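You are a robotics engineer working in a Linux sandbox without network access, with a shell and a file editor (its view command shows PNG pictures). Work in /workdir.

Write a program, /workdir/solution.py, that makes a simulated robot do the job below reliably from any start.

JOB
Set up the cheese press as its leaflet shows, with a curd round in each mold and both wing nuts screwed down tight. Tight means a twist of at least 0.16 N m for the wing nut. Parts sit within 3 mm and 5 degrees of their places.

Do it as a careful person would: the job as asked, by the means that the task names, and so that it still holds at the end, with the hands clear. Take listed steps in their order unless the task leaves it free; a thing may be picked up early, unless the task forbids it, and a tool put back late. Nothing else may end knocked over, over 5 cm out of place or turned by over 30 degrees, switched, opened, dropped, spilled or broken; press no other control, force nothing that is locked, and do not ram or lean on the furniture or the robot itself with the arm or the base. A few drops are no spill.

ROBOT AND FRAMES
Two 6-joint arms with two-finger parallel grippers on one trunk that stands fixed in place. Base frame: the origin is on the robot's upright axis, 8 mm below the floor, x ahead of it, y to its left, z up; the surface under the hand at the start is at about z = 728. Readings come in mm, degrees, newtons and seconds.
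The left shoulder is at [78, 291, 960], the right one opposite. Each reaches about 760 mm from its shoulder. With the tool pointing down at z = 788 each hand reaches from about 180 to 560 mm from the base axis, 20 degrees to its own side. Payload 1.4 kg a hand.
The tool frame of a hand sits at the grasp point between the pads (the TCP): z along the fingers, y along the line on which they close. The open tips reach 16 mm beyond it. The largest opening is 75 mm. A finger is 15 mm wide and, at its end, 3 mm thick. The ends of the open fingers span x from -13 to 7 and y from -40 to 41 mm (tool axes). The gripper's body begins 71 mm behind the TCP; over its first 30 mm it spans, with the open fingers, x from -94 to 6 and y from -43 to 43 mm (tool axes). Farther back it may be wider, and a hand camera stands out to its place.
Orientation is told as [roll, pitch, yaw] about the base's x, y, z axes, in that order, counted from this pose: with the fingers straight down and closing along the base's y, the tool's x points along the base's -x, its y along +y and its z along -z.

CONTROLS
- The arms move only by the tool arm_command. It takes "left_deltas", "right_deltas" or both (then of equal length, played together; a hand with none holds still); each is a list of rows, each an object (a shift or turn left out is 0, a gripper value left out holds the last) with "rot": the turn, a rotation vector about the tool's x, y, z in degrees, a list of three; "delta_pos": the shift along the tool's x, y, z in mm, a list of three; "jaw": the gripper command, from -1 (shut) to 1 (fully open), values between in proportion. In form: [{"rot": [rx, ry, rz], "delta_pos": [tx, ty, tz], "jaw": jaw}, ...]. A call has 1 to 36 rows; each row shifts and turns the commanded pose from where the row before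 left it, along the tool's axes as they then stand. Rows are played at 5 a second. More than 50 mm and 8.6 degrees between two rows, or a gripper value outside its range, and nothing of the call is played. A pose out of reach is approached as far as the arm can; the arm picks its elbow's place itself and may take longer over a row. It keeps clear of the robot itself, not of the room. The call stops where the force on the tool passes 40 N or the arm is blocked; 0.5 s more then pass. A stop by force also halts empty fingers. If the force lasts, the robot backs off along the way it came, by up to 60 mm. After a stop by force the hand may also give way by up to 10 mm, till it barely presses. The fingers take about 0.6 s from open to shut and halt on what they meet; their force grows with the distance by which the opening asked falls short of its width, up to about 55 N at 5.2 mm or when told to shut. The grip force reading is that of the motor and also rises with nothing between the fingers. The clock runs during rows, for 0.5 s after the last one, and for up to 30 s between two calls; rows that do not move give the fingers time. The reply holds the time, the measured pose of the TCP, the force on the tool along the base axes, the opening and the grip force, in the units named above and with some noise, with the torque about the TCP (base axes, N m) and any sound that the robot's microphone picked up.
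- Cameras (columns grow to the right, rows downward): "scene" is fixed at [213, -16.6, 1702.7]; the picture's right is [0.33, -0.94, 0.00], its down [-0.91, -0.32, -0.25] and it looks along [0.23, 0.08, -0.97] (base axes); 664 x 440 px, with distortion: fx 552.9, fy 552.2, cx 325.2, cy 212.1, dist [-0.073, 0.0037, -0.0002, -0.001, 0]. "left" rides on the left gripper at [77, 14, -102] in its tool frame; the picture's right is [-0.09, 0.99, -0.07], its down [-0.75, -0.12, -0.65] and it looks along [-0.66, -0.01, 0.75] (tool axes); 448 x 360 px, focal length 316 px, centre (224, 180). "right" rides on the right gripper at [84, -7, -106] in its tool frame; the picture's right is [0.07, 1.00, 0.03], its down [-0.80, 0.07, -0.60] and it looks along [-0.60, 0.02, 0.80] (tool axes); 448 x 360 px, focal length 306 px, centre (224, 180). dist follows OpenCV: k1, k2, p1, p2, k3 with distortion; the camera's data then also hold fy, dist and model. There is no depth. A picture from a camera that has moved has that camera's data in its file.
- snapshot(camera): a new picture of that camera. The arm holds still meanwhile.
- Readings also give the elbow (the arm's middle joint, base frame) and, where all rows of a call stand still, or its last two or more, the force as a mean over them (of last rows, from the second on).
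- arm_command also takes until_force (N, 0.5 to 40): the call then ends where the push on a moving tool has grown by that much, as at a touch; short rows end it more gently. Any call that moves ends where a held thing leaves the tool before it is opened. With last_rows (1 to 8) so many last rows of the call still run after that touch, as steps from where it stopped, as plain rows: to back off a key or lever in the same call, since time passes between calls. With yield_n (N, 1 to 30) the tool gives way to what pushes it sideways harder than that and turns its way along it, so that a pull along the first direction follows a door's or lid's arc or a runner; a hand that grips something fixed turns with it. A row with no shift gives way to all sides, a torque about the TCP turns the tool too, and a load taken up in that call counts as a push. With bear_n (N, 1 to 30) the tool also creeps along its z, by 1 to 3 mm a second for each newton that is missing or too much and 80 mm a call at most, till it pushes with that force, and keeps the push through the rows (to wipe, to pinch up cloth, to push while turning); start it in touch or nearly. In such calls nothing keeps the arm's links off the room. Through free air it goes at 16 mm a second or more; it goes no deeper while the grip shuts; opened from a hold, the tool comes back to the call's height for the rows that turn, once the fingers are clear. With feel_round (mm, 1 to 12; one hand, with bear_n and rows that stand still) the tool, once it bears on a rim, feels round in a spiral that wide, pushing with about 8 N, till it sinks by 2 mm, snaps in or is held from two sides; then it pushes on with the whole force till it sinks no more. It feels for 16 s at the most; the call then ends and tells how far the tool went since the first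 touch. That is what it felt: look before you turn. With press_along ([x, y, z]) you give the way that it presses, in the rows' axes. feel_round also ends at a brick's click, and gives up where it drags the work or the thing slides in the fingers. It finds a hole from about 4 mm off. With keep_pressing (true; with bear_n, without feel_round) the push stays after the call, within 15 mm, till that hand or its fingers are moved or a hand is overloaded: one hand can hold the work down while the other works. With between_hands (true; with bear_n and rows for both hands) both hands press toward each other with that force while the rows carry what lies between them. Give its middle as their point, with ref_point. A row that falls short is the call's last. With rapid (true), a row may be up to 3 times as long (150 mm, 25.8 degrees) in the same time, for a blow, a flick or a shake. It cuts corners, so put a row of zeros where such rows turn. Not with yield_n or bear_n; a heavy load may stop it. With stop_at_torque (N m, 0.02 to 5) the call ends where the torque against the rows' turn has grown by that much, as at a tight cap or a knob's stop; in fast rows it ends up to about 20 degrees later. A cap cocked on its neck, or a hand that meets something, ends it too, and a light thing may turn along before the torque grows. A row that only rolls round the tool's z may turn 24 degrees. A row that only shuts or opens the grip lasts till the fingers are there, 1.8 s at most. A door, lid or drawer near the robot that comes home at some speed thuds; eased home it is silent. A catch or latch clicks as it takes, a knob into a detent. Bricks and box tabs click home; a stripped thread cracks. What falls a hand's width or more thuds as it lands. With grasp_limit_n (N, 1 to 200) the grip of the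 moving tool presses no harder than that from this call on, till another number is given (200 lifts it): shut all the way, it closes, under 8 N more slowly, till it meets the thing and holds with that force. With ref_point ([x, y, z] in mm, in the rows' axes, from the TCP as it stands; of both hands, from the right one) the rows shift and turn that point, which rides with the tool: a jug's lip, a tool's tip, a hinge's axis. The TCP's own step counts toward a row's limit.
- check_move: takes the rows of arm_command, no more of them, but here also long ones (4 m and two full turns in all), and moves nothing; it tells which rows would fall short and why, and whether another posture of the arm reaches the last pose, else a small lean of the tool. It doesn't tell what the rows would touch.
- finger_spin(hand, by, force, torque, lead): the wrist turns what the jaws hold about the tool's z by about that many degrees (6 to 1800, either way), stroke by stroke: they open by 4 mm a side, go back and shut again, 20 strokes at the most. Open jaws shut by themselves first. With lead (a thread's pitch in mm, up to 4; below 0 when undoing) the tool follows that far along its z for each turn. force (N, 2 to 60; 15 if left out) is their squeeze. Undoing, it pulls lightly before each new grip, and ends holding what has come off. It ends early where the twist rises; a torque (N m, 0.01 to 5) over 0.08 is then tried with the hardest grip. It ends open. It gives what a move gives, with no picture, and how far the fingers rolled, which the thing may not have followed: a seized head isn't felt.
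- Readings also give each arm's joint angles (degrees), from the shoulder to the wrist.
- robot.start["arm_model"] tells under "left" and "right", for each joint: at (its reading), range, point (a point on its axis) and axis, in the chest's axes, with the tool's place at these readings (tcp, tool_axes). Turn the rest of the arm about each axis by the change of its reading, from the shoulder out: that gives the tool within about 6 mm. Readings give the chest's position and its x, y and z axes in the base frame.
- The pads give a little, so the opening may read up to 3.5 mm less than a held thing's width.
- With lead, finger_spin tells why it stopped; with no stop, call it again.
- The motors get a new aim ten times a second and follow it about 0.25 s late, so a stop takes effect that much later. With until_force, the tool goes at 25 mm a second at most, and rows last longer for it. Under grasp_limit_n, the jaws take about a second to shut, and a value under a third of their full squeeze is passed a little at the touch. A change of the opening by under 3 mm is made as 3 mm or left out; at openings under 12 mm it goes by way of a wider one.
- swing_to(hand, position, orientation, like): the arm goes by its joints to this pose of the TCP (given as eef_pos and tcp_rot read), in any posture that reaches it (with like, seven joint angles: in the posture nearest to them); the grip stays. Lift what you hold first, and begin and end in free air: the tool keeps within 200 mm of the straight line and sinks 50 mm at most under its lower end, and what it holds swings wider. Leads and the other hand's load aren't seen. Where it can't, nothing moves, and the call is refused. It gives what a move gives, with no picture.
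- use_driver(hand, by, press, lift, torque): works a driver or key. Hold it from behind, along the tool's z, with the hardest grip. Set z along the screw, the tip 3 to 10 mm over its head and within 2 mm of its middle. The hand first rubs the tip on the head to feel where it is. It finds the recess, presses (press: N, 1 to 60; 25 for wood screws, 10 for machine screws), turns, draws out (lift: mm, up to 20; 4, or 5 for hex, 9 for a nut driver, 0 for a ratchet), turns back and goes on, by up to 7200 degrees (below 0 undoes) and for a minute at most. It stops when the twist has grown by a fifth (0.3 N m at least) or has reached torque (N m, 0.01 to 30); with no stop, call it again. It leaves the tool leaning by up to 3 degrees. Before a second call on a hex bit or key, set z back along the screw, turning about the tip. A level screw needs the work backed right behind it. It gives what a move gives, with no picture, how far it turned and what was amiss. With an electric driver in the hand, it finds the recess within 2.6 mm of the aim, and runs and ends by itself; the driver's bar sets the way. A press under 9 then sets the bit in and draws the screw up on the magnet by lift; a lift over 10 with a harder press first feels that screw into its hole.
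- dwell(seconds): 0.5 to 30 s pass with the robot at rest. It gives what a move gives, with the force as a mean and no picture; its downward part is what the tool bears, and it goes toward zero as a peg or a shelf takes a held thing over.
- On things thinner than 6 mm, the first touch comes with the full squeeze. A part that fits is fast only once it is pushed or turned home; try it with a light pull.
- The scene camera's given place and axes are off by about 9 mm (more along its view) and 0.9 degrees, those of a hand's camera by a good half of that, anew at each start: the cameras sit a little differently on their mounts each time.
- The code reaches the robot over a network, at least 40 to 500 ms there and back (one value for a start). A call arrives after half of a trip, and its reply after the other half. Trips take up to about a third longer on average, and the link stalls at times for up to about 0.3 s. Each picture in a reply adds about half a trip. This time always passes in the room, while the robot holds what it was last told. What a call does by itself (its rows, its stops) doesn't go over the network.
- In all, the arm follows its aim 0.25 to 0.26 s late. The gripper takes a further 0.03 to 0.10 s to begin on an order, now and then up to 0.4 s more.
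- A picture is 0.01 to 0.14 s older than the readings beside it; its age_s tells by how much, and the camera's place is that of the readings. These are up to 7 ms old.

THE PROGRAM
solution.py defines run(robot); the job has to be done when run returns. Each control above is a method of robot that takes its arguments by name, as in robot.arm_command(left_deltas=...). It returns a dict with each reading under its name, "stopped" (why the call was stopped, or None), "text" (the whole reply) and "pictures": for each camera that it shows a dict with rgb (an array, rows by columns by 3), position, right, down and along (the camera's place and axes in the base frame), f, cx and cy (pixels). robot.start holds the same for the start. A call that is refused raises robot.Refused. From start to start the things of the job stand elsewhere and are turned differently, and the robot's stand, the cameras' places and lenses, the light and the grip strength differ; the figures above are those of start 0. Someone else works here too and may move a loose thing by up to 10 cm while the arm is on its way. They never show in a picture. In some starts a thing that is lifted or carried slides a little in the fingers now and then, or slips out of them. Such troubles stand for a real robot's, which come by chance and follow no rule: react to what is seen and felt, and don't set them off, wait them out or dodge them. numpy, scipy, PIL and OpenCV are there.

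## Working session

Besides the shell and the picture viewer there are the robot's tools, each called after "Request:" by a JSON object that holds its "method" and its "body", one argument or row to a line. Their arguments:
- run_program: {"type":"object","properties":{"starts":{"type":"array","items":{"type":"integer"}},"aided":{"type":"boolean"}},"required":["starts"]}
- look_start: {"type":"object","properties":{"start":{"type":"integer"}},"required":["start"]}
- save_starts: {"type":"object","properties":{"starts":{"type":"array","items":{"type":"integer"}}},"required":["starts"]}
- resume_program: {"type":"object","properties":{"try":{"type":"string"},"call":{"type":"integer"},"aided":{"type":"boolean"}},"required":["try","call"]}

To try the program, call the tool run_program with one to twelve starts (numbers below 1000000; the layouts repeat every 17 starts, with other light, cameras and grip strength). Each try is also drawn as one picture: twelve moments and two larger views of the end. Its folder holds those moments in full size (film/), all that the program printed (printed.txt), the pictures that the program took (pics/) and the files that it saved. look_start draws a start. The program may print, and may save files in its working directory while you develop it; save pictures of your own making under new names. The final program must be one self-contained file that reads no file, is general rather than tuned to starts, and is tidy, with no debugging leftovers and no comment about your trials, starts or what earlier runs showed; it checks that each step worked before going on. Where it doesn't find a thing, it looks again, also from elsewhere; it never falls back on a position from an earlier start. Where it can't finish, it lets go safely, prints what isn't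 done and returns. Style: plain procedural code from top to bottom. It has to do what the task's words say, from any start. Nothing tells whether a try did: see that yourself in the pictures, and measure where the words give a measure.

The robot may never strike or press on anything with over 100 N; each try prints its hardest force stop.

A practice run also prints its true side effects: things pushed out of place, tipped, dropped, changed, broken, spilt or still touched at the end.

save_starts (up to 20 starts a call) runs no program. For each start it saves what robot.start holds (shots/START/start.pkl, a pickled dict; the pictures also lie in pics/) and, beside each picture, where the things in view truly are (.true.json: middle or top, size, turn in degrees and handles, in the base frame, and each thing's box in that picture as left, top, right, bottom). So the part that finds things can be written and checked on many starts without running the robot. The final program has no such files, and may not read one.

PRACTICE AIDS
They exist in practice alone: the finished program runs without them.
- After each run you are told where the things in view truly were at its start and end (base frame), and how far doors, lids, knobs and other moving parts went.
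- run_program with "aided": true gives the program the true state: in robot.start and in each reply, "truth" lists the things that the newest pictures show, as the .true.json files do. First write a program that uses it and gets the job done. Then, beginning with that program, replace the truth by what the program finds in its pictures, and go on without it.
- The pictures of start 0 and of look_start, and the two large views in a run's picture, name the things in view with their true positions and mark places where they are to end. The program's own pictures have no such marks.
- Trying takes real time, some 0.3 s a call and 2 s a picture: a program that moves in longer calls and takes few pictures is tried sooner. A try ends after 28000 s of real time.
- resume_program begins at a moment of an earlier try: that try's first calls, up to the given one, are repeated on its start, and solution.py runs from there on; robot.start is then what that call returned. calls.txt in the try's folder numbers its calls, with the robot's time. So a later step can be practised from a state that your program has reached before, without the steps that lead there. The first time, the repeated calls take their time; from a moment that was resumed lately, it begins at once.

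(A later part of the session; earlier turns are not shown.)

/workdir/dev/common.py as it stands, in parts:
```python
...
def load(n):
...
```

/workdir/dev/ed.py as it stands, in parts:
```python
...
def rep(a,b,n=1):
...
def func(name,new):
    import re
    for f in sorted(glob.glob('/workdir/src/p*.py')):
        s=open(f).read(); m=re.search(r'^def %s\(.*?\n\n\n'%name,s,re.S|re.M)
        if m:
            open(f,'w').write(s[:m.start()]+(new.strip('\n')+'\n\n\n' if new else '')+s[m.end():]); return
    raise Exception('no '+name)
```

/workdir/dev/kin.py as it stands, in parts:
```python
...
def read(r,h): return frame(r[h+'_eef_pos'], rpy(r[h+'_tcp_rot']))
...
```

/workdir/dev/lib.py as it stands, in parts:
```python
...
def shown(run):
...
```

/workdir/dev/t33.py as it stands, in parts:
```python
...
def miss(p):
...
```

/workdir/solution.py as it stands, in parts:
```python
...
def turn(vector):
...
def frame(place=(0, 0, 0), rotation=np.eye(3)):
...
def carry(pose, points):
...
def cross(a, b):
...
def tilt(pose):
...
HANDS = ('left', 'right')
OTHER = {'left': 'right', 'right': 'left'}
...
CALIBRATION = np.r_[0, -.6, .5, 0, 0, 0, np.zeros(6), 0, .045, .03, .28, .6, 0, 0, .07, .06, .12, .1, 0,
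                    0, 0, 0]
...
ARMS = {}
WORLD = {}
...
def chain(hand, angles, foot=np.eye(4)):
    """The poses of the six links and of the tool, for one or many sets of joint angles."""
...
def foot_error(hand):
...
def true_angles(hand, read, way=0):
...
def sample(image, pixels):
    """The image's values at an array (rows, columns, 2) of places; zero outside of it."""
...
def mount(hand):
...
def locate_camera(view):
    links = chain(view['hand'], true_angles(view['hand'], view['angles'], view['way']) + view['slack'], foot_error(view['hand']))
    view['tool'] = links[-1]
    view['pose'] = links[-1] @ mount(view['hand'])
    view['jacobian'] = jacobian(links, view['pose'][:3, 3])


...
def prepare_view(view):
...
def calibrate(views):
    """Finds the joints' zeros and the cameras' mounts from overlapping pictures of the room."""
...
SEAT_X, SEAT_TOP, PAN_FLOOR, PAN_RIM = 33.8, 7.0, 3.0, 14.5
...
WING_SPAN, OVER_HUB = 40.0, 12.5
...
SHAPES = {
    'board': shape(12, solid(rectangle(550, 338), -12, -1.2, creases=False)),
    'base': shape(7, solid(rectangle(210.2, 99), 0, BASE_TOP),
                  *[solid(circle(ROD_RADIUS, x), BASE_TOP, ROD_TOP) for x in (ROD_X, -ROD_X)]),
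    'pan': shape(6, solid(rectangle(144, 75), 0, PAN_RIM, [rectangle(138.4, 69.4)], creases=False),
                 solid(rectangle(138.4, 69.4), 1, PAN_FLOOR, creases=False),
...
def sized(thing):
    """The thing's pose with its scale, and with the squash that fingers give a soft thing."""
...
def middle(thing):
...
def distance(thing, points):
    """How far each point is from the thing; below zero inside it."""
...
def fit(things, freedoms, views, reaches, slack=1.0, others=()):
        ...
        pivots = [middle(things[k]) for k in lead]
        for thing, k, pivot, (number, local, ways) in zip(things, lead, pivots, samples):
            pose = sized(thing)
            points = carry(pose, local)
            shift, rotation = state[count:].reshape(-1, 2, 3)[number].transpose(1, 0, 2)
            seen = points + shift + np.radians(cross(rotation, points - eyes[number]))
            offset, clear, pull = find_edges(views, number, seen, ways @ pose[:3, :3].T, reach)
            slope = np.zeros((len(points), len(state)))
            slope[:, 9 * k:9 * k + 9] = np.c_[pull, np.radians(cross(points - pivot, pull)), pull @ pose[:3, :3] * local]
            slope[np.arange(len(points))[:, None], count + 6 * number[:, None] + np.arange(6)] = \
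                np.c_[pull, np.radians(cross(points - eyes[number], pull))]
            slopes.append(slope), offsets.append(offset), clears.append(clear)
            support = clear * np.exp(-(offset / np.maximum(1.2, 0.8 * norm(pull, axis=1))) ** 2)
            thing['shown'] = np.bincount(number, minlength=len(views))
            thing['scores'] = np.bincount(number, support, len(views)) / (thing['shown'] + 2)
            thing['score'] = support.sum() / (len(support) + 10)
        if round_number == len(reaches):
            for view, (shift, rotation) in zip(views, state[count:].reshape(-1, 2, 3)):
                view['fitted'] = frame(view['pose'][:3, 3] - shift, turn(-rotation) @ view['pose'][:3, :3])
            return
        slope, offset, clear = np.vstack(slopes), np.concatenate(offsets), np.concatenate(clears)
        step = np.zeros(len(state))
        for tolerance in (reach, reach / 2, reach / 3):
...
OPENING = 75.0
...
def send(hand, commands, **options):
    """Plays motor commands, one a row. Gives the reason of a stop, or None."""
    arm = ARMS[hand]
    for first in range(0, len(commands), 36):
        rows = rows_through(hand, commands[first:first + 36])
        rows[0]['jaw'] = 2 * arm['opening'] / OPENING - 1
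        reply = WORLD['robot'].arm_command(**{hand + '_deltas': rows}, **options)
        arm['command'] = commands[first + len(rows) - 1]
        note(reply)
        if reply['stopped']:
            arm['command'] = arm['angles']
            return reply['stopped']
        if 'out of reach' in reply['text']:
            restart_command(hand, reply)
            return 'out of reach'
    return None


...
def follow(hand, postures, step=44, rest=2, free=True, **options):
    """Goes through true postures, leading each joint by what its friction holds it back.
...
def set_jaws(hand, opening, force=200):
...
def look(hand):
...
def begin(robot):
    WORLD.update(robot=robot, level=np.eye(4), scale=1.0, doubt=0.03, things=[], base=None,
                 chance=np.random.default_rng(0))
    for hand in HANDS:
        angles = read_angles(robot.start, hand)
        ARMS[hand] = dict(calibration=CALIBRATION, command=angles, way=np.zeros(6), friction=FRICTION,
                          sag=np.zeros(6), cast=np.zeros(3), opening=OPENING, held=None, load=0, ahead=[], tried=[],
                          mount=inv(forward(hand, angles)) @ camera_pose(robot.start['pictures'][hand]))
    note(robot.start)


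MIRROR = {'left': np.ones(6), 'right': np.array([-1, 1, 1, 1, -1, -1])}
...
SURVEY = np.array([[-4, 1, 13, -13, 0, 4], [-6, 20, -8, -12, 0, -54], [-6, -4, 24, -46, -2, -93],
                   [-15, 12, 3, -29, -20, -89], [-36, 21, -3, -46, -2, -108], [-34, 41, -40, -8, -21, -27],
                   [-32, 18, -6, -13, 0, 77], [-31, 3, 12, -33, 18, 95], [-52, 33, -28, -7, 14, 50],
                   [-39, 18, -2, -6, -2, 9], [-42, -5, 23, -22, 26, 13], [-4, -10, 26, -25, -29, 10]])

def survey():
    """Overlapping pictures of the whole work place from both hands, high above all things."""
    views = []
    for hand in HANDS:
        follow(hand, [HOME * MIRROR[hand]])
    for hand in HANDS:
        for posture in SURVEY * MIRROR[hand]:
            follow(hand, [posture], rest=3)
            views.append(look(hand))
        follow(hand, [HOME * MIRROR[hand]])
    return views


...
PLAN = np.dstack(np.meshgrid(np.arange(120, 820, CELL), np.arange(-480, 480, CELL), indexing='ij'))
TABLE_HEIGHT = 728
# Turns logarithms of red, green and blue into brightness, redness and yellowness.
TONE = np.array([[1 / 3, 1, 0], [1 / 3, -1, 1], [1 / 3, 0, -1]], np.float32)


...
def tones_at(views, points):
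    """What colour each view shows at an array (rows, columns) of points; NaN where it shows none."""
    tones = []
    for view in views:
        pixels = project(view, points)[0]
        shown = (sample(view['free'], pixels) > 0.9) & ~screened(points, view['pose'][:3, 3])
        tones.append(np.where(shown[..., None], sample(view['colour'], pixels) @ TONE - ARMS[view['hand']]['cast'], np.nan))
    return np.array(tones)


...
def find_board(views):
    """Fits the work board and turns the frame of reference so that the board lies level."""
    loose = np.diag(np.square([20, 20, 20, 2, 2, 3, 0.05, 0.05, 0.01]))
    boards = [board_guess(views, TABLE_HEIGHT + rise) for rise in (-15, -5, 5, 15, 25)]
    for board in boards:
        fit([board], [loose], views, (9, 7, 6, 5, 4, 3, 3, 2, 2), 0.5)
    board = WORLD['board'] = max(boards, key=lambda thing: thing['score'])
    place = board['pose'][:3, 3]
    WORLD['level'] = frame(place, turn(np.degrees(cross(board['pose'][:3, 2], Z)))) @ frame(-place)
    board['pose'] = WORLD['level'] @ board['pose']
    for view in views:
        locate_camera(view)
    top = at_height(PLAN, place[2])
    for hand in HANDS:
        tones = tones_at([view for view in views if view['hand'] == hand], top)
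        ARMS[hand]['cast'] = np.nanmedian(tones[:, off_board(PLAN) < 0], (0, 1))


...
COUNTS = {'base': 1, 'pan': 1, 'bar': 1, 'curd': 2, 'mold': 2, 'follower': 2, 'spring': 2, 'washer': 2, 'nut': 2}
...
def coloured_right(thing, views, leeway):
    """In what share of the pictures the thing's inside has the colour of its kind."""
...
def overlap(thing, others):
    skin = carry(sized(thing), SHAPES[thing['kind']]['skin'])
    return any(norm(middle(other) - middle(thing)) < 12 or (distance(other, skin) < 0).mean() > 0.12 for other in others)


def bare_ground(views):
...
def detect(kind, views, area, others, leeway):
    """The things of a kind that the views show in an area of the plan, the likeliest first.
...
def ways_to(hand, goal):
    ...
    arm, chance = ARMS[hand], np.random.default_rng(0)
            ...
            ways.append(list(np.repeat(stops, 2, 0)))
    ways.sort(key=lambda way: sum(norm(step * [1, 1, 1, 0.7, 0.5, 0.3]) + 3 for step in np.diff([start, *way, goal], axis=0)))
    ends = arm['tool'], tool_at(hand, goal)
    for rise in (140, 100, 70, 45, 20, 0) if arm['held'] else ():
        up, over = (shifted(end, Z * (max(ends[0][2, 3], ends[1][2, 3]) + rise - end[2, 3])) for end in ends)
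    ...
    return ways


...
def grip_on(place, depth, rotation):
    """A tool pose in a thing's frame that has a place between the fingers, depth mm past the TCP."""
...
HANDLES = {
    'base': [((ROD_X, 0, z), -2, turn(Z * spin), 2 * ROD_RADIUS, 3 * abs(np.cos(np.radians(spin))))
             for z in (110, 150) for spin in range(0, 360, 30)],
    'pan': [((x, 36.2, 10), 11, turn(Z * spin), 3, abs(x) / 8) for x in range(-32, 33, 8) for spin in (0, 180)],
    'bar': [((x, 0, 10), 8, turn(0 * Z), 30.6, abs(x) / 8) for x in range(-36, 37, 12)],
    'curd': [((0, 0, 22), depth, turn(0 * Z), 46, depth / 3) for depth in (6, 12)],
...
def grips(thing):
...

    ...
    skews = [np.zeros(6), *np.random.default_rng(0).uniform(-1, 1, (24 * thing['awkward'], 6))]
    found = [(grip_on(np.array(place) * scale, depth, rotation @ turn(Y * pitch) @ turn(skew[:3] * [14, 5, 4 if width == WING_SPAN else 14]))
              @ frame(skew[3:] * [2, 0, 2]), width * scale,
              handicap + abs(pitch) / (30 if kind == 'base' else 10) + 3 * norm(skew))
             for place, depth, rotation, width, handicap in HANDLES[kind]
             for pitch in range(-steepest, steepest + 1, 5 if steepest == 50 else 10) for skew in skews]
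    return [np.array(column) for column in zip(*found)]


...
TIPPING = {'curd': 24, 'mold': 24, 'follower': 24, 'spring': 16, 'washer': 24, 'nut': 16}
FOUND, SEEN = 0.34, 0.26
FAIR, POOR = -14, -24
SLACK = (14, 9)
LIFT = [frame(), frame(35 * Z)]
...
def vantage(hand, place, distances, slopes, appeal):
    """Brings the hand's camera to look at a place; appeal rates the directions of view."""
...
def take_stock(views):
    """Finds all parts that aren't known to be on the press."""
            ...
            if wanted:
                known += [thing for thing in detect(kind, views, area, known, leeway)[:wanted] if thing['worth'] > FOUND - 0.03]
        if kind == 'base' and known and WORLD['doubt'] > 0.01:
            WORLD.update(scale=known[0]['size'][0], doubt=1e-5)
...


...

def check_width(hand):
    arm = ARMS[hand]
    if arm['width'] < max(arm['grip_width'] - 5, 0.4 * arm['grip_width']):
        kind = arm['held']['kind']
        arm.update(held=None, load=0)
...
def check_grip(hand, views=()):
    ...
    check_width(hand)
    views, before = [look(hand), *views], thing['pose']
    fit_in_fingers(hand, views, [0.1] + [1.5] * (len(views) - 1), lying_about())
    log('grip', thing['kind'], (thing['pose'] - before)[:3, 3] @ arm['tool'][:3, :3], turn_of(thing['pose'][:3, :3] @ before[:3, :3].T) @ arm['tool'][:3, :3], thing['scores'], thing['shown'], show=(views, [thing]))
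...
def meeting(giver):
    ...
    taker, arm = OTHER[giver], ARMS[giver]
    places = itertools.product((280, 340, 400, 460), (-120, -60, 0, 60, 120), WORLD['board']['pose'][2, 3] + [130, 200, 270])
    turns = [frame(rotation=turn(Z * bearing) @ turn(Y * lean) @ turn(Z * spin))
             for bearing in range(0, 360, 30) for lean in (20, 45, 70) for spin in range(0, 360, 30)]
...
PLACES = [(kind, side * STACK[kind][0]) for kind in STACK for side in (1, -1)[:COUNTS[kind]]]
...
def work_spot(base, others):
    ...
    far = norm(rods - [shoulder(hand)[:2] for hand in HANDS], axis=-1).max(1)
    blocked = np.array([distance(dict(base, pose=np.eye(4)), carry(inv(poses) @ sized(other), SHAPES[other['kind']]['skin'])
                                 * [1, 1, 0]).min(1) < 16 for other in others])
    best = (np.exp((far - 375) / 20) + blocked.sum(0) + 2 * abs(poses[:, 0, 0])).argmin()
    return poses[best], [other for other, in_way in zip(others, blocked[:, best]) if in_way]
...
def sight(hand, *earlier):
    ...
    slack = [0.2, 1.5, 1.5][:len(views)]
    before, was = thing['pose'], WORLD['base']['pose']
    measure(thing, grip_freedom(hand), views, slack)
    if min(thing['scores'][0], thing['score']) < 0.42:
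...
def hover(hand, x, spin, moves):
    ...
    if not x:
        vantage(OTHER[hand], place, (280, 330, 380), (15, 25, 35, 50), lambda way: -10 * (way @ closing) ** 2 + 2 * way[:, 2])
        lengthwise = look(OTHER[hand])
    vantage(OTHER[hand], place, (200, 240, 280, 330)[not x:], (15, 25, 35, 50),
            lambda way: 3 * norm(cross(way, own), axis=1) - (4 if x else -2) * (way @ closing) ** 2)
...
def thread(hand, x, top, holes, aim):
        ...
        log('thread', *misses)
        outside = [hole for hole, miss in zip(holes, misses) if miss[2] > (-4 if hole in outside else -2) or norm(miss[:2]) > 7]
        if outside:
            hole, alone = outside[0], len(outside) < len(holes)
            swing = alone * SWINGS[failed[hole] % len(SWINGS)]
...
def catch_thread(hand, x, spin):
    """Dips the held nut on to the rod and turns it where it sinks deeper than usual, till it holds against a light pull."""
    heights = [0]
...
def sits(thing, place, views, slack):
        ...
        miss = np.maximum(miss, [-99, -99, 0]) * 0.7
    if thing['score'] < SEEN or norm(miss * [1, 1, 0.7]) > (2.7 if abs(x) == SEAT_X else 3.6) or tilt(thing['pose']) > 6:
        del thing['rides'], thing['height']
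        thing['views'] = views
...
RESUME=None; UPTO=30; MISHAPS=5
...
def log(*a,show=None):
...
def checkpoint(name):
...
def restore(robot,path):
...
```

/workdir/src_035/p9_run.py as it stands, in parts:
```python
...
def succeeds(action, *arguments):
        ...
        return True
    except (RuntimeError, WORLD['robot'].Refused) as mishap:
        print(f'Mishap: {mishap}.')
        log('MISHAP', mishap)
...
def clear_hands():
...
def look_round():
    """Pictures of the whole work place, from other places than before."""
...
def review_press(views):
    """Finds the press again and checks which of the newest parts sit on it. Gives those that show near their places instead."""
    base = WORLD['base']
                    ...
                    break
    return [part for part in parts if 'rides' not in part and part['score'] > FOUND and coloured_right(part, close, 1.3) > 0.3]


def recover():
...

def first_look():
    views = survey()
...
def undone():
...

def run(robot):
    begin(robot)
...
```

```bash
cd /workdir/dev; cat > e9.py <<'E'
from ed import *
rep("""    links = chain(view['hand'], true_angles(view['hand'], view['angles'], view['way']) + view['slack'], foot_error(view['hand']))
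    view['tool'] = links[-1]
    view['pose'] = links[-1] @ mount(view['hand'])
""","""    hand = view['hand']
    links = chain(hand, true_angles(hand, view['angles'], view['way']) + view['slack'], foot_error(hand))
    view['tool'] = links[-1]
    view['pose'] = links[-1] @ mount(hand)
""")
rep("""            slope[:, 9 * k:9 * k + 9] = np.c_[pull, np.radians(cross(points - pivot, pull)), pull @ pose[:3, :3] * local]
""","""            slope[:, 9 * k:9 * k + 9] = np.c_[pull, np.radians(cross(points - pivot, pull)),
                                              pull @ pose[:3, :3] * local]
""")
rep("""            slopes.append(slope), offsets.append(offset), clears.append(clear)
""","""            slopes.append(slope)
            offsets.append(offset)
            clears.append(clear)
""")
rep("""        tones.append(np.where(shown[..., None], sample(view['colour'], pixels) @ TONE - ARMS[view['hand']]['cast'], np.nan))
""","""        tone = sample(view['colour'], pixels) @ TONE - ARMS[view['hand']]['cast']
        tones.append(np.where(shown[..., None], tone, np.nan))
""")
rep("""    return any(norm(middle(other) - middle(thing)) < 12 or (distance(other, skin) < 0).mean() > 0.12 for other in others)
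""","""    return any(norm(middle(other) - middle(thing)) < 12 or (distance(other, skin) < 0).mean() > 0.12
               for other in others)
""")
rep("""    ways.sort(key=lambda way: sum(norm(step * [1, 1, 1, 0.7, 0.5, 0.3]) + 3 for step in np.diff([start, *way, goal], axis=0)))
""","""    ways.sort(key=lambda way: sum(norm(step * [1, 1, 1, 0.7, 0.5, 0.3]) + 3
                                  for step in np.diff([start, *way, goal], axis=0)))
""")
rep("""    found = [(grip_on(np.array(place) * scale, depth, rotation @ turn(Y * pitch) @ turn(skew[:3] * [14, 5, 4 if width == WING_SPAN else 14]))
              @ frame(skew[3:] * [2, 0, 2]), width * scale,
              handicap + abs(pitch) / (30 if kind == 'base' else 10) + 3 * norm(skew))
             for place, depth, rotation, width, handicap in HANDLES[kind]
             for pitch in range(-steepest, steepest + 1, 5 if steepest == 50 else 10) for skew in skews]
""","""    pitches, found = range(-steepest, steepest + 1, 5 if steepest == 50 else 10), []
    for (place, depth, rotation, width, handicap), pitch, skew in itertools.product(HANDLES[kind], pitches, skews):
        askew = turn(Y * pitch) @ turn(skew[:3] * [14, 5, 4 if width == WING_SPAN else 14])
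        grip = grip_on(np.array(place) * scale, depth, rotation @ askew) @ frame(skew[3:] * [2, 0, 2])
        found.append((grip, width * scale, handicap + abs(pitch) / (30 if kind == 'base' else 10) + 3 * norm(skew)))
""")
rep("""                known += [thing for thing in detect(kind, views, area, known, leeway)[:wanted] if thing['worth'] > FOUND - 0.03]
""","""                found = detect(kind, views, area, known, leeway)[:wanted]
                known += [thing for thing in found if thing['worth'] > FOUND - 0.03]
""")
rep("""    places = itertools.product((280, 340, 400, 460), (-120, -60, 0, 60, 120), WORLD['board']['pose'][2, 3] + [130, 200, 270])
""","""    heights = WORLD['board']['pose'][2, 3] + [130, 200, 270]
    places = itertools.product((280, 340, 400, 460), (-120, -60, 0, 60, 120), heights)
""")
rep("""    blocked = np.array([distance(dict(base, pose=np.eye(4)), carry(inv(poses) @ sized(other), SHAPES[other['kind']]['skin'])
                                 * [1, 1, 0]).min(1) < 16 for other in others])
""","""    skins = (carry(inv(poses) @ sized(other), SHAPES[other['kind']]['skin']) for other in others)
    blocked = np.array([distance(dict(base, pose=np.eye(4)), skin * [1, 1, 0]).min(1) < 16 for skin in skins])
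""")
rep("""        vantage(OTHER[hand], place, (280, 330, 380), (15, 25, 35, 50), lambda way: -10 * (way @ closing) ** 2 + 2 * way[:, 2])
""","""        vantage(OTHER[hand], place, (280, 330, 380), (15, 25, 35, 50),
                lambda way: -10 * (way @ closing) ** 2 + 2 * way[:, 2])
""")
rep("""        outside = [hole for hole, miss in zip(holes, misses) if miss[2] > (-4 if hole in outside else -2) or norm(miss[:2]) > 7]
""","""        outside = [hole for hole, miss in zip(holes, misses)
                   if miss[2] > (-4 if hole in outside else -2) or norm(miss[:2]) > 7]
""")
rep('''"""Dips the held nut on to the rod and turns it where it sinks deeper than usual, till it holds against a light pull."""''',
    '''"""Dips the held nut on to the rod and turns it where it sinks deep, till it holds against a light pull."""''')
rep("""    if thing['score'] < SEEN or norm(miss * [1, 1, 0.7]) > (2.7 if abs(x) == SEAT_X else 3.6) or tilt(thing['pose']) > 6:
""","""    allowed = 2.7 if abs(x) == SEAT_X else 3.6
    if thing['score'] < SEEN or norm(miss * [1, 1, 0.7]) > allowed or tilt(thing['pose']) > 6:
""")
rep('''"""Finds the press again and checks which of the newest parts sit on it. Gives those that show near their places instead."""''',
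    '''"""Finds the press again and checks its newest parts. Gives those that show near their places, not in them."""''')
rep("""    return [part for part in parts if 'rides' not in part and part['score'] > FOUND and coloured_right(part, close, 1.3) > 0.3]
""","""    return [part for part in parts
            if 'rides' not in part and part['score'] > FOUND and coloured_right(part, close, 1.3) > 0.3]
""")
# helper variables that only the log needs
rep("""    views, before = [look(hand), *views], thing['pose']
""","""    views = [look(hand), *views]
    before = thing['pose']  # dev
""")
rep("""    before, was = thing['pose'], WORLD['base']['pose']
""","""    before, was = thing['pose'], WORLD['base']['pose']  # dev
""")
# the first look can fail and be repeated
rep('''def survey():
    """Overlapping pictures of the whole work place from both hands, high above all things."""''',
'''def survey(aside):
    """Overlapping pictures of the whole work place from high above all things, the wrists turned aside so far."""''')
rep("""        for posture in SURVEY * MIRROR[hand]:
            follow(hand, [posture], rest=3)""","""        for posture in (SURVEY + [0, 0, 0, 0, aside, aside]) * MIRROR[hand]:
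            follow(hand, [posture], rest=3)""")
rep("""    board = WORLD['board'] = max(boards, key=lambda thing: thing['score'])
""","""    board = WORLD['board'] = max(boards, key=lambda thing: thing['score'])
    if board['score'] < FOUND:
        raise RuntimeError('the work board is not to be seen')
""")
rep("FOUND, SEEN = 0.34, 0.26\nFAIR, POOR = -14, -24\n","# The worth of a grip that will do, and of one that is hardly to be used.\nFAIR, POOR = -14, -24\n")
rep("""TABLE_HEIGHT = 728
""","""TABLE_HEIGHT = 728
# The score from which a fit counts: anywhere, and where the thing is expected.
FOUND, SEEN = 0.34, 0.26
""")
func('first_look','''
def first_look(aside):
    """Calibrates the arms, and finds the board and the parts."""
    WORLD.update(level=np.eye(4), scale=1.0, doubt=0.03)
    for arm in ARMS.values():
        arm.update(calibration=CALIBRATION, cast=np.zeros(3))
    views = survey(aside)
    calibrate(views)
    for view in views:
        prepare_view(view)
    find_board(views)
    take_stock(views)
    for hand in HANDS:
        set_jaws(hand, OPENING)
    if len(WORLD['things']) < sum(COUNTS.values()):
        take_stock(views + look_round())
''')
rep("""    WORLD.update(robot=robot, level=np.eye(4), scale=1.0, doubt=0.03, things=[], base=None,
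                 chance=np.random.default_rng(0))
""","""    WORLD.update(robot=robot, level=np.eye(4), things=[], base=None, chance=np.random.default_rng(0))
""")
rep("sag=np.zeros(6), cast=np.zeros(3), opening=OPENING","sag=np.zeros(6), opening=OPENING")
rep("    except (RuntimeError, WORLD['robot'].Refused) as mishap:\n","    except Exception as mishap:\n")
s=open('/workdir/src/p9_run.py').read()
s=s[:s.index('def run(robot):')]+'''def work():
    """Takes the steps in their order; after a mishap it clears the hands and looks at everything anew."""
    mishaps = 0
    for _ in range(3 * len(PLACES)):
        if not succeeds(next_step):
            mishaps += 1
            succeeds(recover)
        if not undone() or mishaps == 10:
            return


def run(robot):
    begin(robot)
    if any(succeeds(first_look, aside) for aside in (0, 6, -6)):
        work()
        clear_hands()
    for kind, x in undone():
        print('Not done: the', ('right ', '', 'left ')[int(np.sign(x)) + 1] + kind)
    if not undone():
        print('The press is set up and both wing nuts are tight.')
'''
open('/workdir/src/p9_run.py','w').write(s)
E
python e9.py
cat > final.py <<'E'
import glob,re,ast
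src=''.join(open(f).read() for f in sorted(glob.glob('/workdir/src/p*.py')))
out='\n'.join(l for l in src.split('\n') if not re.match(r'\s*log\(',l) and not l.endswith('# dev')).rstrip('\n')+'\n'
tree=ast.parse(out)
names={n.id for n in ast.walk(tree) if isinstance(n,ast.Name) and isinstance(n.ctx,ast.Load)}
for n in tree.body:
    if isinstance(n,ast.FunctionDef):
        if n.name not in names and n.name!='run': print('unused function',n.name)
        st={m.id for m in ast.walk(n) if isinstance(m,ast.Name) and isinstance(m.ctx,ast.Store)}|{a.arg for a in n.args.args}
        ld={m.id for m in ast.walk(n) if isinstance(m,ast.Name) and isinstance(m.ctx,ast.Load)}
        if st-ld-{'_'}: print('unused in',n.name,st-ld-{'_'})
    elif isinstance(n,ast.Assign):
        for m in ast.walk(n.targets[0]):
            if isinstance(m,ast.Name) and m.id not in names: print('unused',m.id)
import builtins
defined={n.id for n in ast.walk(tree) if isinstance(n,ast.Name) and isinstance(n.ctx,ast.Store)}|{n.name for n in ast.walk(tree) if isinstance(n,(ast.FunctionDef,ast.ExceptHandler))}|{n.arg for n in ast.walk(tree) if isinstance(n,ast.arg)}|{(a.asname or a.name) for n in ast.walk(tree) if isinstance(n,(ast.Import,ast.ImportFrom)) for a in n.names}|set(dir(builtins))
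print('undefined',names-defined,'long',sum(len(l)>120 for l in out.split('\n')))
open('/workdir/solution.py','w').write(out); print(out.count('\n'),'lines')
E
cat > x6.py <<'E'
_first_look,_next_step=first_look,next_step
def first_look(aside):
    if RESUME: return restore(WORLD['robot'],RESUME)
    _first_look(aside); WORLD['step']=0
    log('stock %.3f'%WORLD['scale'],' '.join(t['kind'][:3]+str(int(100*t['worth'])) for t in WORLD['things']))
def next_step():
    checkpoint(WORLD['step']); WORLD['step']+=1
    log('STEP',WORLD['step'],undone()[0] if WORLD['base'] else 'base')
    _next_step()
def succeeds(action,*a):
    try: action(*a); return True
    except Exception as m:
        print(f'Mishap at step {WORLD.get("step")}: {m}.'); log('MISHAP',m)
        if not isinstance(m,(RuntimeError,WORLD['robot'].Refused)): _tb.print_exc(file=__import__('sys').stdout)
        return False
E
python final.py; python - <<'E'
import glob,pickle,os
S=[]
for d in sorted(glob.glob('/workdir/runs/0[23]*')):
    f=d+'/ck0.pkl'
    if os.path.exists(f): S.append(round(pickle.load(open(f,'rb'))[1]['board']['score'],2))
print(len(S),sorted(S)[:8])
E
cat dry.py | head -40; cat alldry.sh
```

```text
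unused function wrap
unused function read_pose
unused in check_grip {'thing'}
undefined set() long 1
2286 lines
37 [np.float64(0.57), np.float64(0.58), np.float64(0.59), np.float64(0.59), np.float64(0.59), np.float64(0.61), np.float64(0.61), np.float64(0.62)]
# dry run of the planning with a perfect arm: dry.py dN | run:ck
from lib import *
import warnings,traceback; warnings.simplefilter('ignore')
import lib
G=lib.__dict__; G['LOAD_FRICTION']=np.zeros(6); ROWS=[0]; EXPECT={}
class Rb:
    class Refused(Exception): pass
def _send(hand,commands,**o):
    a=ARMS[hand]; ROWS[0]+=len(commands)+4; assert np.isfinite(commands).all(),'nan'
    for r in rows_through(hand,commands): assert norm(r['delta_pos'])<50 and norm(r['rot'])<8.6,r
    a['command']=a['angles']=commands[-1]; a['friction']=np.zeros(6); a['sag']=np.zeros(6); a['load']=0
    a['width']=a['opening'] or EXPECT.get(hand,40*WORLD['scale'])
    a['posture']=true_angles(hand,a['angles'],a['way']); a['tool']=tool_at(hand,a['posture'])
    if a['held']: a['held']['pose']=a['tool']@a['hold']
    n=[t for t in WORLD['things'] if 'twists' in t and not t.get('tight')]
    a['torque']=Z*(.1+(max(0,NUT_SEAT-n[0]['height'])*3.5 if n else 0))
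def _look(hand):
    a=ARMS[hand]; p=a['tool']@mount(hand); return dict(pose=p,fitted=p,hand=hand)
def _fit(things,fr,views,*a,**k):
    for t in things:
        t.update(score=.9,scores=np.ones(len(views)),shown=np.ones(len(views),int))
        if t['kind']=='nut' and WORLD['base'] and abs(in_press(t['pose'][:3,3])[2]-ROD_TOP-5)<1 and 'height' not in t: t['pose']=shifted(t['pose'],-7.5*Z)
    for v in views: v['fitted']=v['pose']
_close=close_on
def _close_on(h,t,w): EXPECT[h]=w; r=_close(h,t,w); ARMS[h]['load']=0; return r
_sd=screw_down
def _screw(n,x): EXPECT.clear(); _sd(n,x)
def _log(*a,show=None):
    if a[0]=='take' and (VERB or a[1]=='nut' or a[-1] or float(a[6])<-14): print('  ',*a[1:],flush=True)
    if a[0] in('spots',) or VERB and a[0] in('goal','direct'): print('  ',*a)
_tv=travel
def _travel(h,*g,rest=2): WORLD['lastgoal']=g[0]; _tv(h,*g,rest=rest)
G.update(travel=_travel,send=_send,look=_look,fit=_fit,close_on=_close_on,screw_down=_screw,log=_log,coloured_right=lambda *a:1)
VERB='v' in sys.argv
for n in [a for a in sys.argv[1:] if a!='v']:
    WORLD.clear(); WORLD['level']=np.eye(4)
    if ':' in n: ck(*n.split(':'))
    else: restore(None,f'/workdir/dev/cache/p{n}.pkl')
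    WORLD['robot']=Rb; print(n); t0=time.time(); ROWS[0]=0
    for h in HANDS: ARMS[h]['opening']=75; _send(h,ARMS[h]['angles'][None]) if 0 else ARMS[h].update(command=ARMS[h]['angles'])
(python dry.py 102 103 104 105 106 107 108 109 > /tmp/a.txt 2>&1 &  python dry.py 110 111 112 113 114 115 116 117 118 > /tmp/b.txt 2>&1; wait); cat /tmp/a.txt /tmp/b.txt | cut -c1-150 | sed -E 's/([0-9])\.[0-9]+/\1/g; s/ +/ /g; s/\[ ?-?0[^]]*\]//; s/tipped 0//' | awk '/^1[0-9][0-9]$/{printf "\n"} {printf "%s |",$0}'
```

```bash
cd /workdir/dev; grep -l 'wrap(\|read_pose(' *.py | tr '\n' ' '; cat lib.py | head -20; python - <<'E'
import re
from ed import *
s=open('/workdir/src/p1_kin.py').read()
keep=''.join(re.search(r'^def %s\(.*?\n\n\n'%n,s,re.S|re.M).group(0) for n in('wrap','read_pose'))
open('/workdir/dev/lib.py','a').write('\n'+keep)
func('wrap',''); func('read_pose','')
rep("""    arm = ARMS[hand]
    thing = arm['held']
    check_width(hand)
    views = [look(hand), *views]
    before = thing['pose']  # dev
""","""    check_width(hand)
    views = [look(hand), *views]
    arm, thing, before = ARMS[hand], ARMS[hand]['held'], ARMS[hand]['held']['pose']  # dev
""")
E
python final.py; grep -n '.\{121,\}' ../solution.py
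```

```text
t35.py t8.py import glob,os,pickle,time,sys
os.environ.setdefault('OPENBLAS_NUM_THREADS','1')
for _f in sorted(glob.glob('/workdir/src/p*.py')): exec(compile(open(_f).read(),_f,'exec'))
np.set_printoptions(precision=2,suppress=True,linewidth=200)
WORLD['level']=np.eye(4)
def oldlog(run,n):
    L=[e for e in pickle.load(open(f'/workdir/runs/{run}_start{n}/log.pkl','rb')) if e['h']!='scene']
    s=pickle.load(open(f'/workdir/shots/{n}/start.pkl','rb'))
    for h in HANDS: ARMS[h]=dict(calibration=CALIBRATION.copy(),mount=inv(forward(h,read_angles(s,h)))@camera_pose(s['pictures'][h]))
    V=[]
    for e in L:
        q=read_angles(e['r'],e['h']); v=make_view(e['h'],e['pic'],q,np.tanh((e['q']-q)/.2),e['r'][e['h']+'_grip_width']); v['tag']=e.get('tag','cal'); v['e']=e; V.append(v)
    return V
def grid(ims,cols,name='/workdir/dev/v.png',gamma=.8):
    ims=list(ims)
    while len(ims)%cols: ims.append(ims[0]*0)
    im=np.vstack([np.hstack(ims[i:i+cols]) for i in range(0,len(ims),cols)])
    cv2.imwrite(name,(255*(np.clip(im,0,255)/255.)**gamma).astype(np.uint8)[...,::-1])
NAMES={'press base':'base','drip pan':'pan','pressure bar':'bar','curd round':'curd','cheese mold':'mold','wooden follower':'follower','blue spring':'spring','thick washer':'washer','wing nut':'nut'}
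def overlay(v,things,size=300,pad=1.15,others=(),c=None,r=None,dots=True):
undefined set() long 1
2275 lines
1254:    return np.array([frame(centre, turn(Z * spin) @ turn(X * flip)) @ frame(-centre) for flip in flips for spin in spins])
```

```bash
cd /workdir/dev; python - <<'E'
from ed import *
rep("""@ frame(-centre) for flip in flips for spin in spins])""","""@ frame(-centre)
                     for flip in flips for spin in spins])""")
E
python final.py; timeout 500 python dry.py 112 116 2>&1 | cut -c1-140 | tail -30; python build.py logf ck x6 rec
```

```text
undefined set() long 0
2276 lines
112
   spots pan right -2 [ 468. -228.] tipped 0
   spots bar right -7 [ 396. -228.] tipped 0
   spots washer left -2 [384. 168.] tipped 0
   nut [ 358.91 -337.84  735.16] tilt 94 right 47 -7.0 [ 0.09 -0.12 -0.99] 
   spots nut left -2 [384. 168.] tipped 0
   nut [384.   168.   738.53] tilt 0 left 10 -3.7 [ 0.  0. -1.] 
   nut [448.76 150.68 737.11] tilt 92 left 54 -11.4 [-0.13 -0.18 -0.98] 
   spots nut right -2 [ 408. -228.] tipped 0
   nut [ 408.   -228.    738.53] tilt 0 right 10 -3.6 [ 0.  0. -1.] 
   cpu 36 s, motion 1490 s, undone 0
116
   spots pan left -2 [456. 204.] tipped 0
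   spots bar right -6 [516. -72.] tipped 0
   curd [ 658.44 -250.17  747.74] tilt 25 right 132 -19.2 [ 0.5  -0.24 -0.83] AWKWARD
   nut [ 399.26 -193.68  743.63] tilt 1 right 5 -13.2 [ 0.06  0.41 -0.91] 
   spots nut right -8 [407.95 215.95] tipped 8
   nut [408.   216.   743.77] tilt 0 left 10 -4.1 [ 0.  0. -1.] 
   nut [439.74 300.95 740.53] tilt 97 left 52 -5.6 [ 0.14  0.13 -0.98] 
   spots nut right -2 [ 384. -180.] tipped 0
   nut [ 384.   -180.    743.77] tilt 0 right 10 -4.3 [ 0.  0. -1.] 
   cpu 53 s, motion 1434 s, undone 0
2389 lines
```

Request:
{"method": "run_program", "body": {
  "starts": [163,164,167,169],
  "aided": true
}}

```text
start 163: the program ran to its end; ended at 2034 s after 1232 calls; force stops 0; side effects: none; picture: runs/036_start163/film.png
truly, at the start (base frame, mm): press base middle [653.0, -53.0, 820.0], turned -125.0 degrees; drip pan middle [470.0, -94.0, 743.0], turned 81.0 degrees; pressure bar middle [376.0, -90.0, 741.0], turned 91.0 degrees; curd round middle [578.0, -363.0, 751.0], turned 49.0 degrees; cheese mold middle [658.0, 112.0, 762.0], turned 34.0 degrees; wooden follower middle [573.0, 136.0, 753.0], turned 157.0 degrees; blue spring middle [539.0, -182.0, 745.0], turned 125.0 degrees; thick washer middle [451.0, 76.0, 737.0], turned 102.0 degrees; curd round middle [322.0, -162.0, 738.0], turned 102.0 degrees; cheese mold middle [663.0, -267.0, 762.0], turned 156.0 degrees; wooden follower middle [520.0, 171.0, 753.0], turned -145.0 degrees; blue spring middle [369.0, -225.0, 745.0], turned 140.0 degrees; thick washer middle [374.0, -269.0, 737.0], turned 95.0 degrees; wing nut middle [455.0, 146.0, 741.0], turned -134.0 degrees; wing nut middle [363.0, -342.0, 741.0], turned 160.0 degrees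; folded red t-shirt middle [452.0, 323.0, 751.0], turned -90.0 degrees
truly, at the end (base frame, mm): press base middle [400.0, -7.0, 820.0], turned -94.0 degrees; drip pan middle [400.0, -7.0, 770.0], turned 86.0 degrees; pressure bar middle [400.0, -8.0, 854.0], turned -94.0 degrees; cheese mold middle [401.0, 28.0, 793.0], turned 65.0 degrees; wooden follower middle [398.0, -39.0, 825.0], turned -25.0 degrees; blue spring middle [406.0, 77.0, 876.0], turned 151.0 degrees; thick washer middle [406.0, 78.0, 893.0], turned 7.0 degrees; cheese mold middle [398.0, -40.0, 793.0], turned 93.0 degrees; wooden follower middle [400.0, 27.0, 825.0], turned -133.0 degrees; blue spring middle [394.0, -93.0, 876.0], turned 87.0 degrees; thick washer middle [395.0, -93.0, 893.0], turned -175.0 degrees; wing nut middle [394.0, -93.0, 908.0], turned -78.0 degrees; wing nut middle [405.0, 78.0, 908.0], turned -25.0 degrees; door lever middle [4.0, 529.0, 1020.0], turned to -0.0 degrees (shut 0.0, open 40.0); napkin middle [409.0, -462.0, 738.0], its own corners [[501.0, -381.0, 725.0], [339.0, -392.0, 724.0], [351.0, -532.0, 724.0], [500.0, -545.0, 731.0]], 26% lying open; folded red t-shirt middle [452.0, 323.0, 751.0], turned -90.0 degrees
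truly, parts that move: door lever turns from 0 (shut) to 40 (open) degrees: -0 at the start, -0 to -0 on the way, -0 at the end
Mishap at step 11: the spring slid in the fingers.
The press is set up and both wing nuts are tight.
real 3624 s, robot 3367 s

start 164: the program ran to its end; ended at 2227 s after 1225 calls; force stops 0; side effects: none; picture: runs/036_start164/film.png
truly, at the start (base frame, mm): press base middle [654.0, -19.0, 818.0], turned -153.0 degrees; drip pan middle [489.0, 8.0, 741.0], turned 74.0 degrees; pressure bar middle [391.0, 12.0, 739.0], turned 75.0 degrees; curd round middle [551.0, 168.0, 749.0], turned 111.0 degrees; cheese mold middle [698.0, 205.0, 760.0], turned -16.0 degrees; wooden follower middle [450.0, 196.0, 751.0], turned 78.0 degrees; blue spring middle [335.0, -87.0, 732.0], turned 135.0 degrees; thick washer middle [374.0, 149.0, 735.0], turned -8.0 degrees; curd round middle [458.0, -170.0, 749.0], turned -131.0 degrees; cheese mold middle [604.0, -276.0, 760.0], turned 107.0 degrees; wooden follower middle [514.0, -197.0, 751.0], turned 33.0 degrees; blue spring middle [408.0, -171.0, 743.0], turned 75.0 degrees; thick washer middle [369.0, -192.0, 735.0], turned 162.0 degrees; wing nut middle [372.0, -244.0, 740.0], turned -148.0 degrees; folded red t-shirt middle [484.0, 400.0, 750.0], turned -93.0 degrees; napkin middle [398.0, -381.0, 739.0], its own corners [[483.0, -315.0, 723.0], [324.0, -314.0, 723.0], [353.0, -423.0, 734.0], [475.0, -414.0, 729.0]], 22% lying open
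truly, at the end (base frame, mm): press base middle [407.0, -19.0, 819.0], turned -82.0 degrees; drip pan middle [407.0, -19.0, 769.0], turned -82.0 degrees; pressure bar middle [406.0, -20.0, 854.0], turned 98.0 degrees; cheese mold middle [401.0, 15.0, 792.0], turned 38.0 degrees; blue spring middle [393.0, 67.0, 876.0], turned 9.0 degrees; thick washer middle [393.0, 68.0, 894.0], turned 1.0 degrees; cheese mold middle [411.0, -54.0, 792.0], turned 173.0 degrees; wooden follower middle [411.0, -53.0, 824.0], turned 51.0 degrees; blue spring middle [418.0, -107.0, 876.0], turned -151.0 degrees; thick washer middle [418.0, -105.0, 894.0], turned 179.0 degrees; wing nut middle [419.0, -105.0, 909.0], turned 141.0 degrees; wing nut middle [394.0, 68.0, 909.0], turned 68.0 degrees; door lever middle [51.0, 633.0, 1019.0], turned to -0.0 degrees (shut 0.0, open 40.0); napkin middle [398.0, -381.0, 739.0], its own corners [[483.0, -315.0, 723.0], [324.0, -314.0, 723.0], [353.0, -423.0, 734.0], [475.0, -414.0, 729.0]], 22% lying open; pepper shaker middle [336.0, -530.0, 746.0], turned 123.0 degrees; bread basket middle [398.0, -381.0, 737.0], turned -95.0 degrees
truly, parts that move: door lever turns from 0 (shut) to 40 (open) degrees: -0 at the start, -0 to -0 on the way, -0 at the end
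Mishap at step 1: the base does not stand on its spot.
The press is set up and both wing nuts are tight.
real 3960 s, robot 3615 s

start 167: the program ran to its end; ended at 2016 s after 1175 calls; force stops 0; side effects: none; picture: runs/036_start167/film.png
truly, at the start (base frame, mm): press base middle [663.0, 49.0, 822.0], turned -21.0 degrees; drip pan middle [488.0, 44.0, 747.0], turned 87.0 degrees; pressure bar middle [410.0, 62.0, 745.0], turned 90.0 degrees; curd round middle [478.0, -108.0, 755.0], turned -79.0 degrees; cheese mold middle [684.0, 267.0, 766.0], turned 93.0 degrees; wooden follower middle [532.0, 270.0, 757.0], turned -32.0 degrees; blue spring middle [359.0, 287.0, 738.0], turned 138.0 degrees; thick washer middle [355.0, 217.0, 730.0], turned 121.0 degrees; curd round middle [670.0, -250.0, 751.0], turned 176.0 degrees; cheese mold middle [612.0, -138.0, 766.0], turned -83.0 degrees; wooden follower middle [544.0, -215.0, 757.0], turned 108.0 degrees; blue spring middle [403.0, -113.0, 749.0], turned 127.0 degrees; thick washer middle [393.0, -162.0, 741.0], turned 109.0 degrees; wing nut middle [449.0, 304.0, 745.0], turned -97.0 degrees; wing nut middle [410.0, -193.0, 747.0], turned -11.0 degrees; napkin middle [412.0, -329.0, 744.0], its own corners [[499.0, -262.0, 745.0], [339.0, -258.0, 730.0], [369.0, -401.0, 733.0], [493.0, -390.0, 758.0]], 22% lying open
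truly, at the end (base frame, mm): press base middle [407.0, 23.0, 824.0], turned -101.0 degrees; drip pan middle [407.0, 24.0, 775.0], turned 79.0 degrees; pressure bar middle [408.0, 23.0, 859.0], turned 79.0 degrees; cheese mold middle [414.0, 56.0, 797.0], turned 144.0 degrees; wooden follower middle [415.0, 55.0, 829.0], turned -73.0 degrees; blue spring middle [425.0, 106.0, 880.0], turned 83.0 degrees; thick washer middle [425.0, 107.0, 897.0], turned 110.0 degrees; cheese mold middle [401.0, -11.0, 797.0], turned 28.0 degrees; wooden follower middle [401.0, -12.0, 829.0], turned 127.0 degrees; blue spring middle [391.0, -61.0, 880.0], turned -49.0 degrees; thick washer middle [390.0, -62.0, 897.0], turned 106.0 degrees; wing nut middle [390.0, -61.0, 912.0], turned 28.0 degrees; wing nut middle [424.0, 107.0, 912.0], turned 92.0 degrees; pepper shaker middle [313.0, -451.0, 756.0], turned 167.0 degrees; napkin middle [412.0, -329.0, 744.0], its own corners [[499.0, -262.0, 745.0], [339.0, -258.0, 730.0], [369.0, -401.0, 733.0], [493.0, -390.0, 758.0]], 22% lying open; bread basket middle [414.0, -329.0, 742.0], turned -94.0 degrees
truly, parts that move: door lever turns from 0 (shut) to 40 (open) degrees: -0 at the start, -0 to -0 on the way, -0 at the end
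Mishap at step 6: the mold slid in the fingers.
The press is set up and both wing nuts are tight.
real 3489 s, robot 3169 s

start 169: the program ran to its end; ended at 2641 s after 1507 calls; force stops 1, the hardest at 40 N; side effects: none; picture: runs/036_start169/film.png
truly, at the start (base frame, mm): press base middle [536.0, 102.0, 824.0], turned -82.0 degrees; drip pan middle [403.0, 121.0, 750.0], turned 86.0 degrees; pressure bar middle [328.0, 103.0, 748.0], turned 85.0 degrees; curd round middle [345.0, 287.0, 757.0], turned -16.0 degrees; cheese mold middle [556.0, 294.0, 768.0], turned -39.0 degrees; wooden follower middle [454.0, 259.0, 759.0], turned -76.0 degrees; blue spring middle [602.0, 201.0, 752.0], turned -82.0 degrees; thick washer middle [464.0, 371.0, 743.0], turned 133.0 degrees; curd round middle [506.0, -170.0, 753.0], turned -73.0 degrees; cheese mold middle [628.0, -94.0, 768.0], turned -36.0 degrees; wooden follower middle [644.0, 137.0, 754.0], turned 119.0 degrees; blue spring middle [347.0, -18.0, 752.0], turned 36.0 degrees; thick washer middle [328.0, -98.0, 743.0], turned 108.0 degrees; wing nut middle [266.0, 233.0, 735.0], turned -50.0 degrees; wing nut middle [359.0, -101.0, 747.0], turned 78.0 degrees; blue work board middle [453.0, 119.0, 733.0], turned -89.0 degrees
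truly, at the end (base frame, mm): press base middle [381.0, -48.0, 824.0], turned -126.0 degrees; drip pan middle [381.0, -48.0, 776.0], turned 54.0 degrees; pressure bar middle [380.0, -49.0, 858.0], turned -126.0 degrees; cheese mold middle [399.0, -20.0, 798.0], turned 149.0 degrees; blue spring middle [331.0, -116.0, 879.0], turned 116.0 degrees; thick washer middle [431.0, 19.0, 895.0], turned 4.0 degrees; cheese mold middle [360.0, -74.0, 798.0], turned -145.0 degrees; wooden follower middle [359.0, -73.0, 829.0], turned 61.0 degrees; thick washer middle [332.0, -116.0, 895.0], turned -167.0 degrees; wing nut middle [332.0, -116.0, 910.0], turned -122.0 degrees; wing nut middle [431.0, 19.0, 910.0], turned -32.0 degrees; pepper shaker middle [316.0, -417.0, 756.0], turned -158.0 degrees; salt shaker middle [373.0, -396.0, 756.0], turned -179.0 degrees; jam pot lid middle [319.0, -488.0, 742.0], turned 152.0 degrees; napkin middle [371.0, -267.0, 750.0], its own corners [[413.0, -202.0, 732.0], [290.0, -191.0, 732.0], [293.0, -347.0, 732.0], [447.0, -332.0, 732.0]], 26% lying open; boiled egg middle [405.0, -460.0, 764.0], turned 156.0 degrees
; short by 4.0 mm and 1.0 degrees) | left joints allow a turn about the tool's z of: [0.0, -120.0]
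REFUSED swing_to it found no way there; nothing moved
   [745 1237s] arm_command left hand out of reach, approached as far as the arm can: row 1 (row 1: the arm would meet the other arm; short by 4.0 mm and 2.0 degrees) | left joints allow a turn about the tool's z of: [0.0, -120.0]
REFUSED swing_to it found no way there; nothing moved
   [747 1239s] arm_command left hand out of reach, approached as far as the arm can: row 4 (row 4: the arm would meet the other arm; short by 4.0 mm and 1.0 degrees) | left joints allow a turn about the tool's z of: [0.0, -120.0]
REFUSED swing_to it found no way there; nothing moved
   [751 1241s] arm_command left hand out of reach, approached as far as the arm can: row 1 (row 1: joint 4 at its end (1 is at the shoulder); short by 5.0 mm and 1.0 degrees) | left joints allow a turn about the tool's z of: [0.0, -120.0]
REFUSED swing_to it found no way there; nothing moved
   [753 1242s] arm_command left hand out of reach, approached as far as the arm can: row 2 (row 2: joint 4 at its end (1 is at the shoulder); short by 4.0 mm and 1.0 degrees) | left joints allow a turn about the tool's z of: [0.0, -120.0]
REFUSED swing_to it found no way there; nothing moved
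   [757 1244s] arm_command left hand out of reach, approached as far as the arm can: row 1 (row 1: joint 4 at its end (1 is at the shoulder); short by 3.0 mm and 1.0 degrees) | left joints allow a turn about the tool's z of: [0.0, -120.0]
REFUSED swing_to it found no way there; nothing moved
   [759 1246s] arm_command left hand out of reach, approached as far as the arm can: row 2 (row 2: joint 4 at its end (1 is at the shoulder); short by 4.0 mm and 0.0 degrees) | left joints allow a turn about the tool's z of: [0.0, -120.0]
REFUSED swing_to it found no way there; nothing moved
   [765 1251s] arm_command left hand out of reach, approached as far as the arm can: row 2 (row 2: joint 4 at its end (1 is at the shoulder); short by 17.0 mm and 2.0 degrees) | left joints allow a turn about the tool's z of: [40.0, -120.0]
   [1256 2133s] arm_command left joints allow a turn about the tool's z of: [100.0, 0.0] | stops so far: 1, the hardest at 40 N | stopped in row 1 (left hand): the force on the tool passed its limit at 40 N (the readings are from after the stop); the commanded pose is now the measured one
The press is set up and both wing nuts are tight.
real 5535 s, robot 5166 s
```

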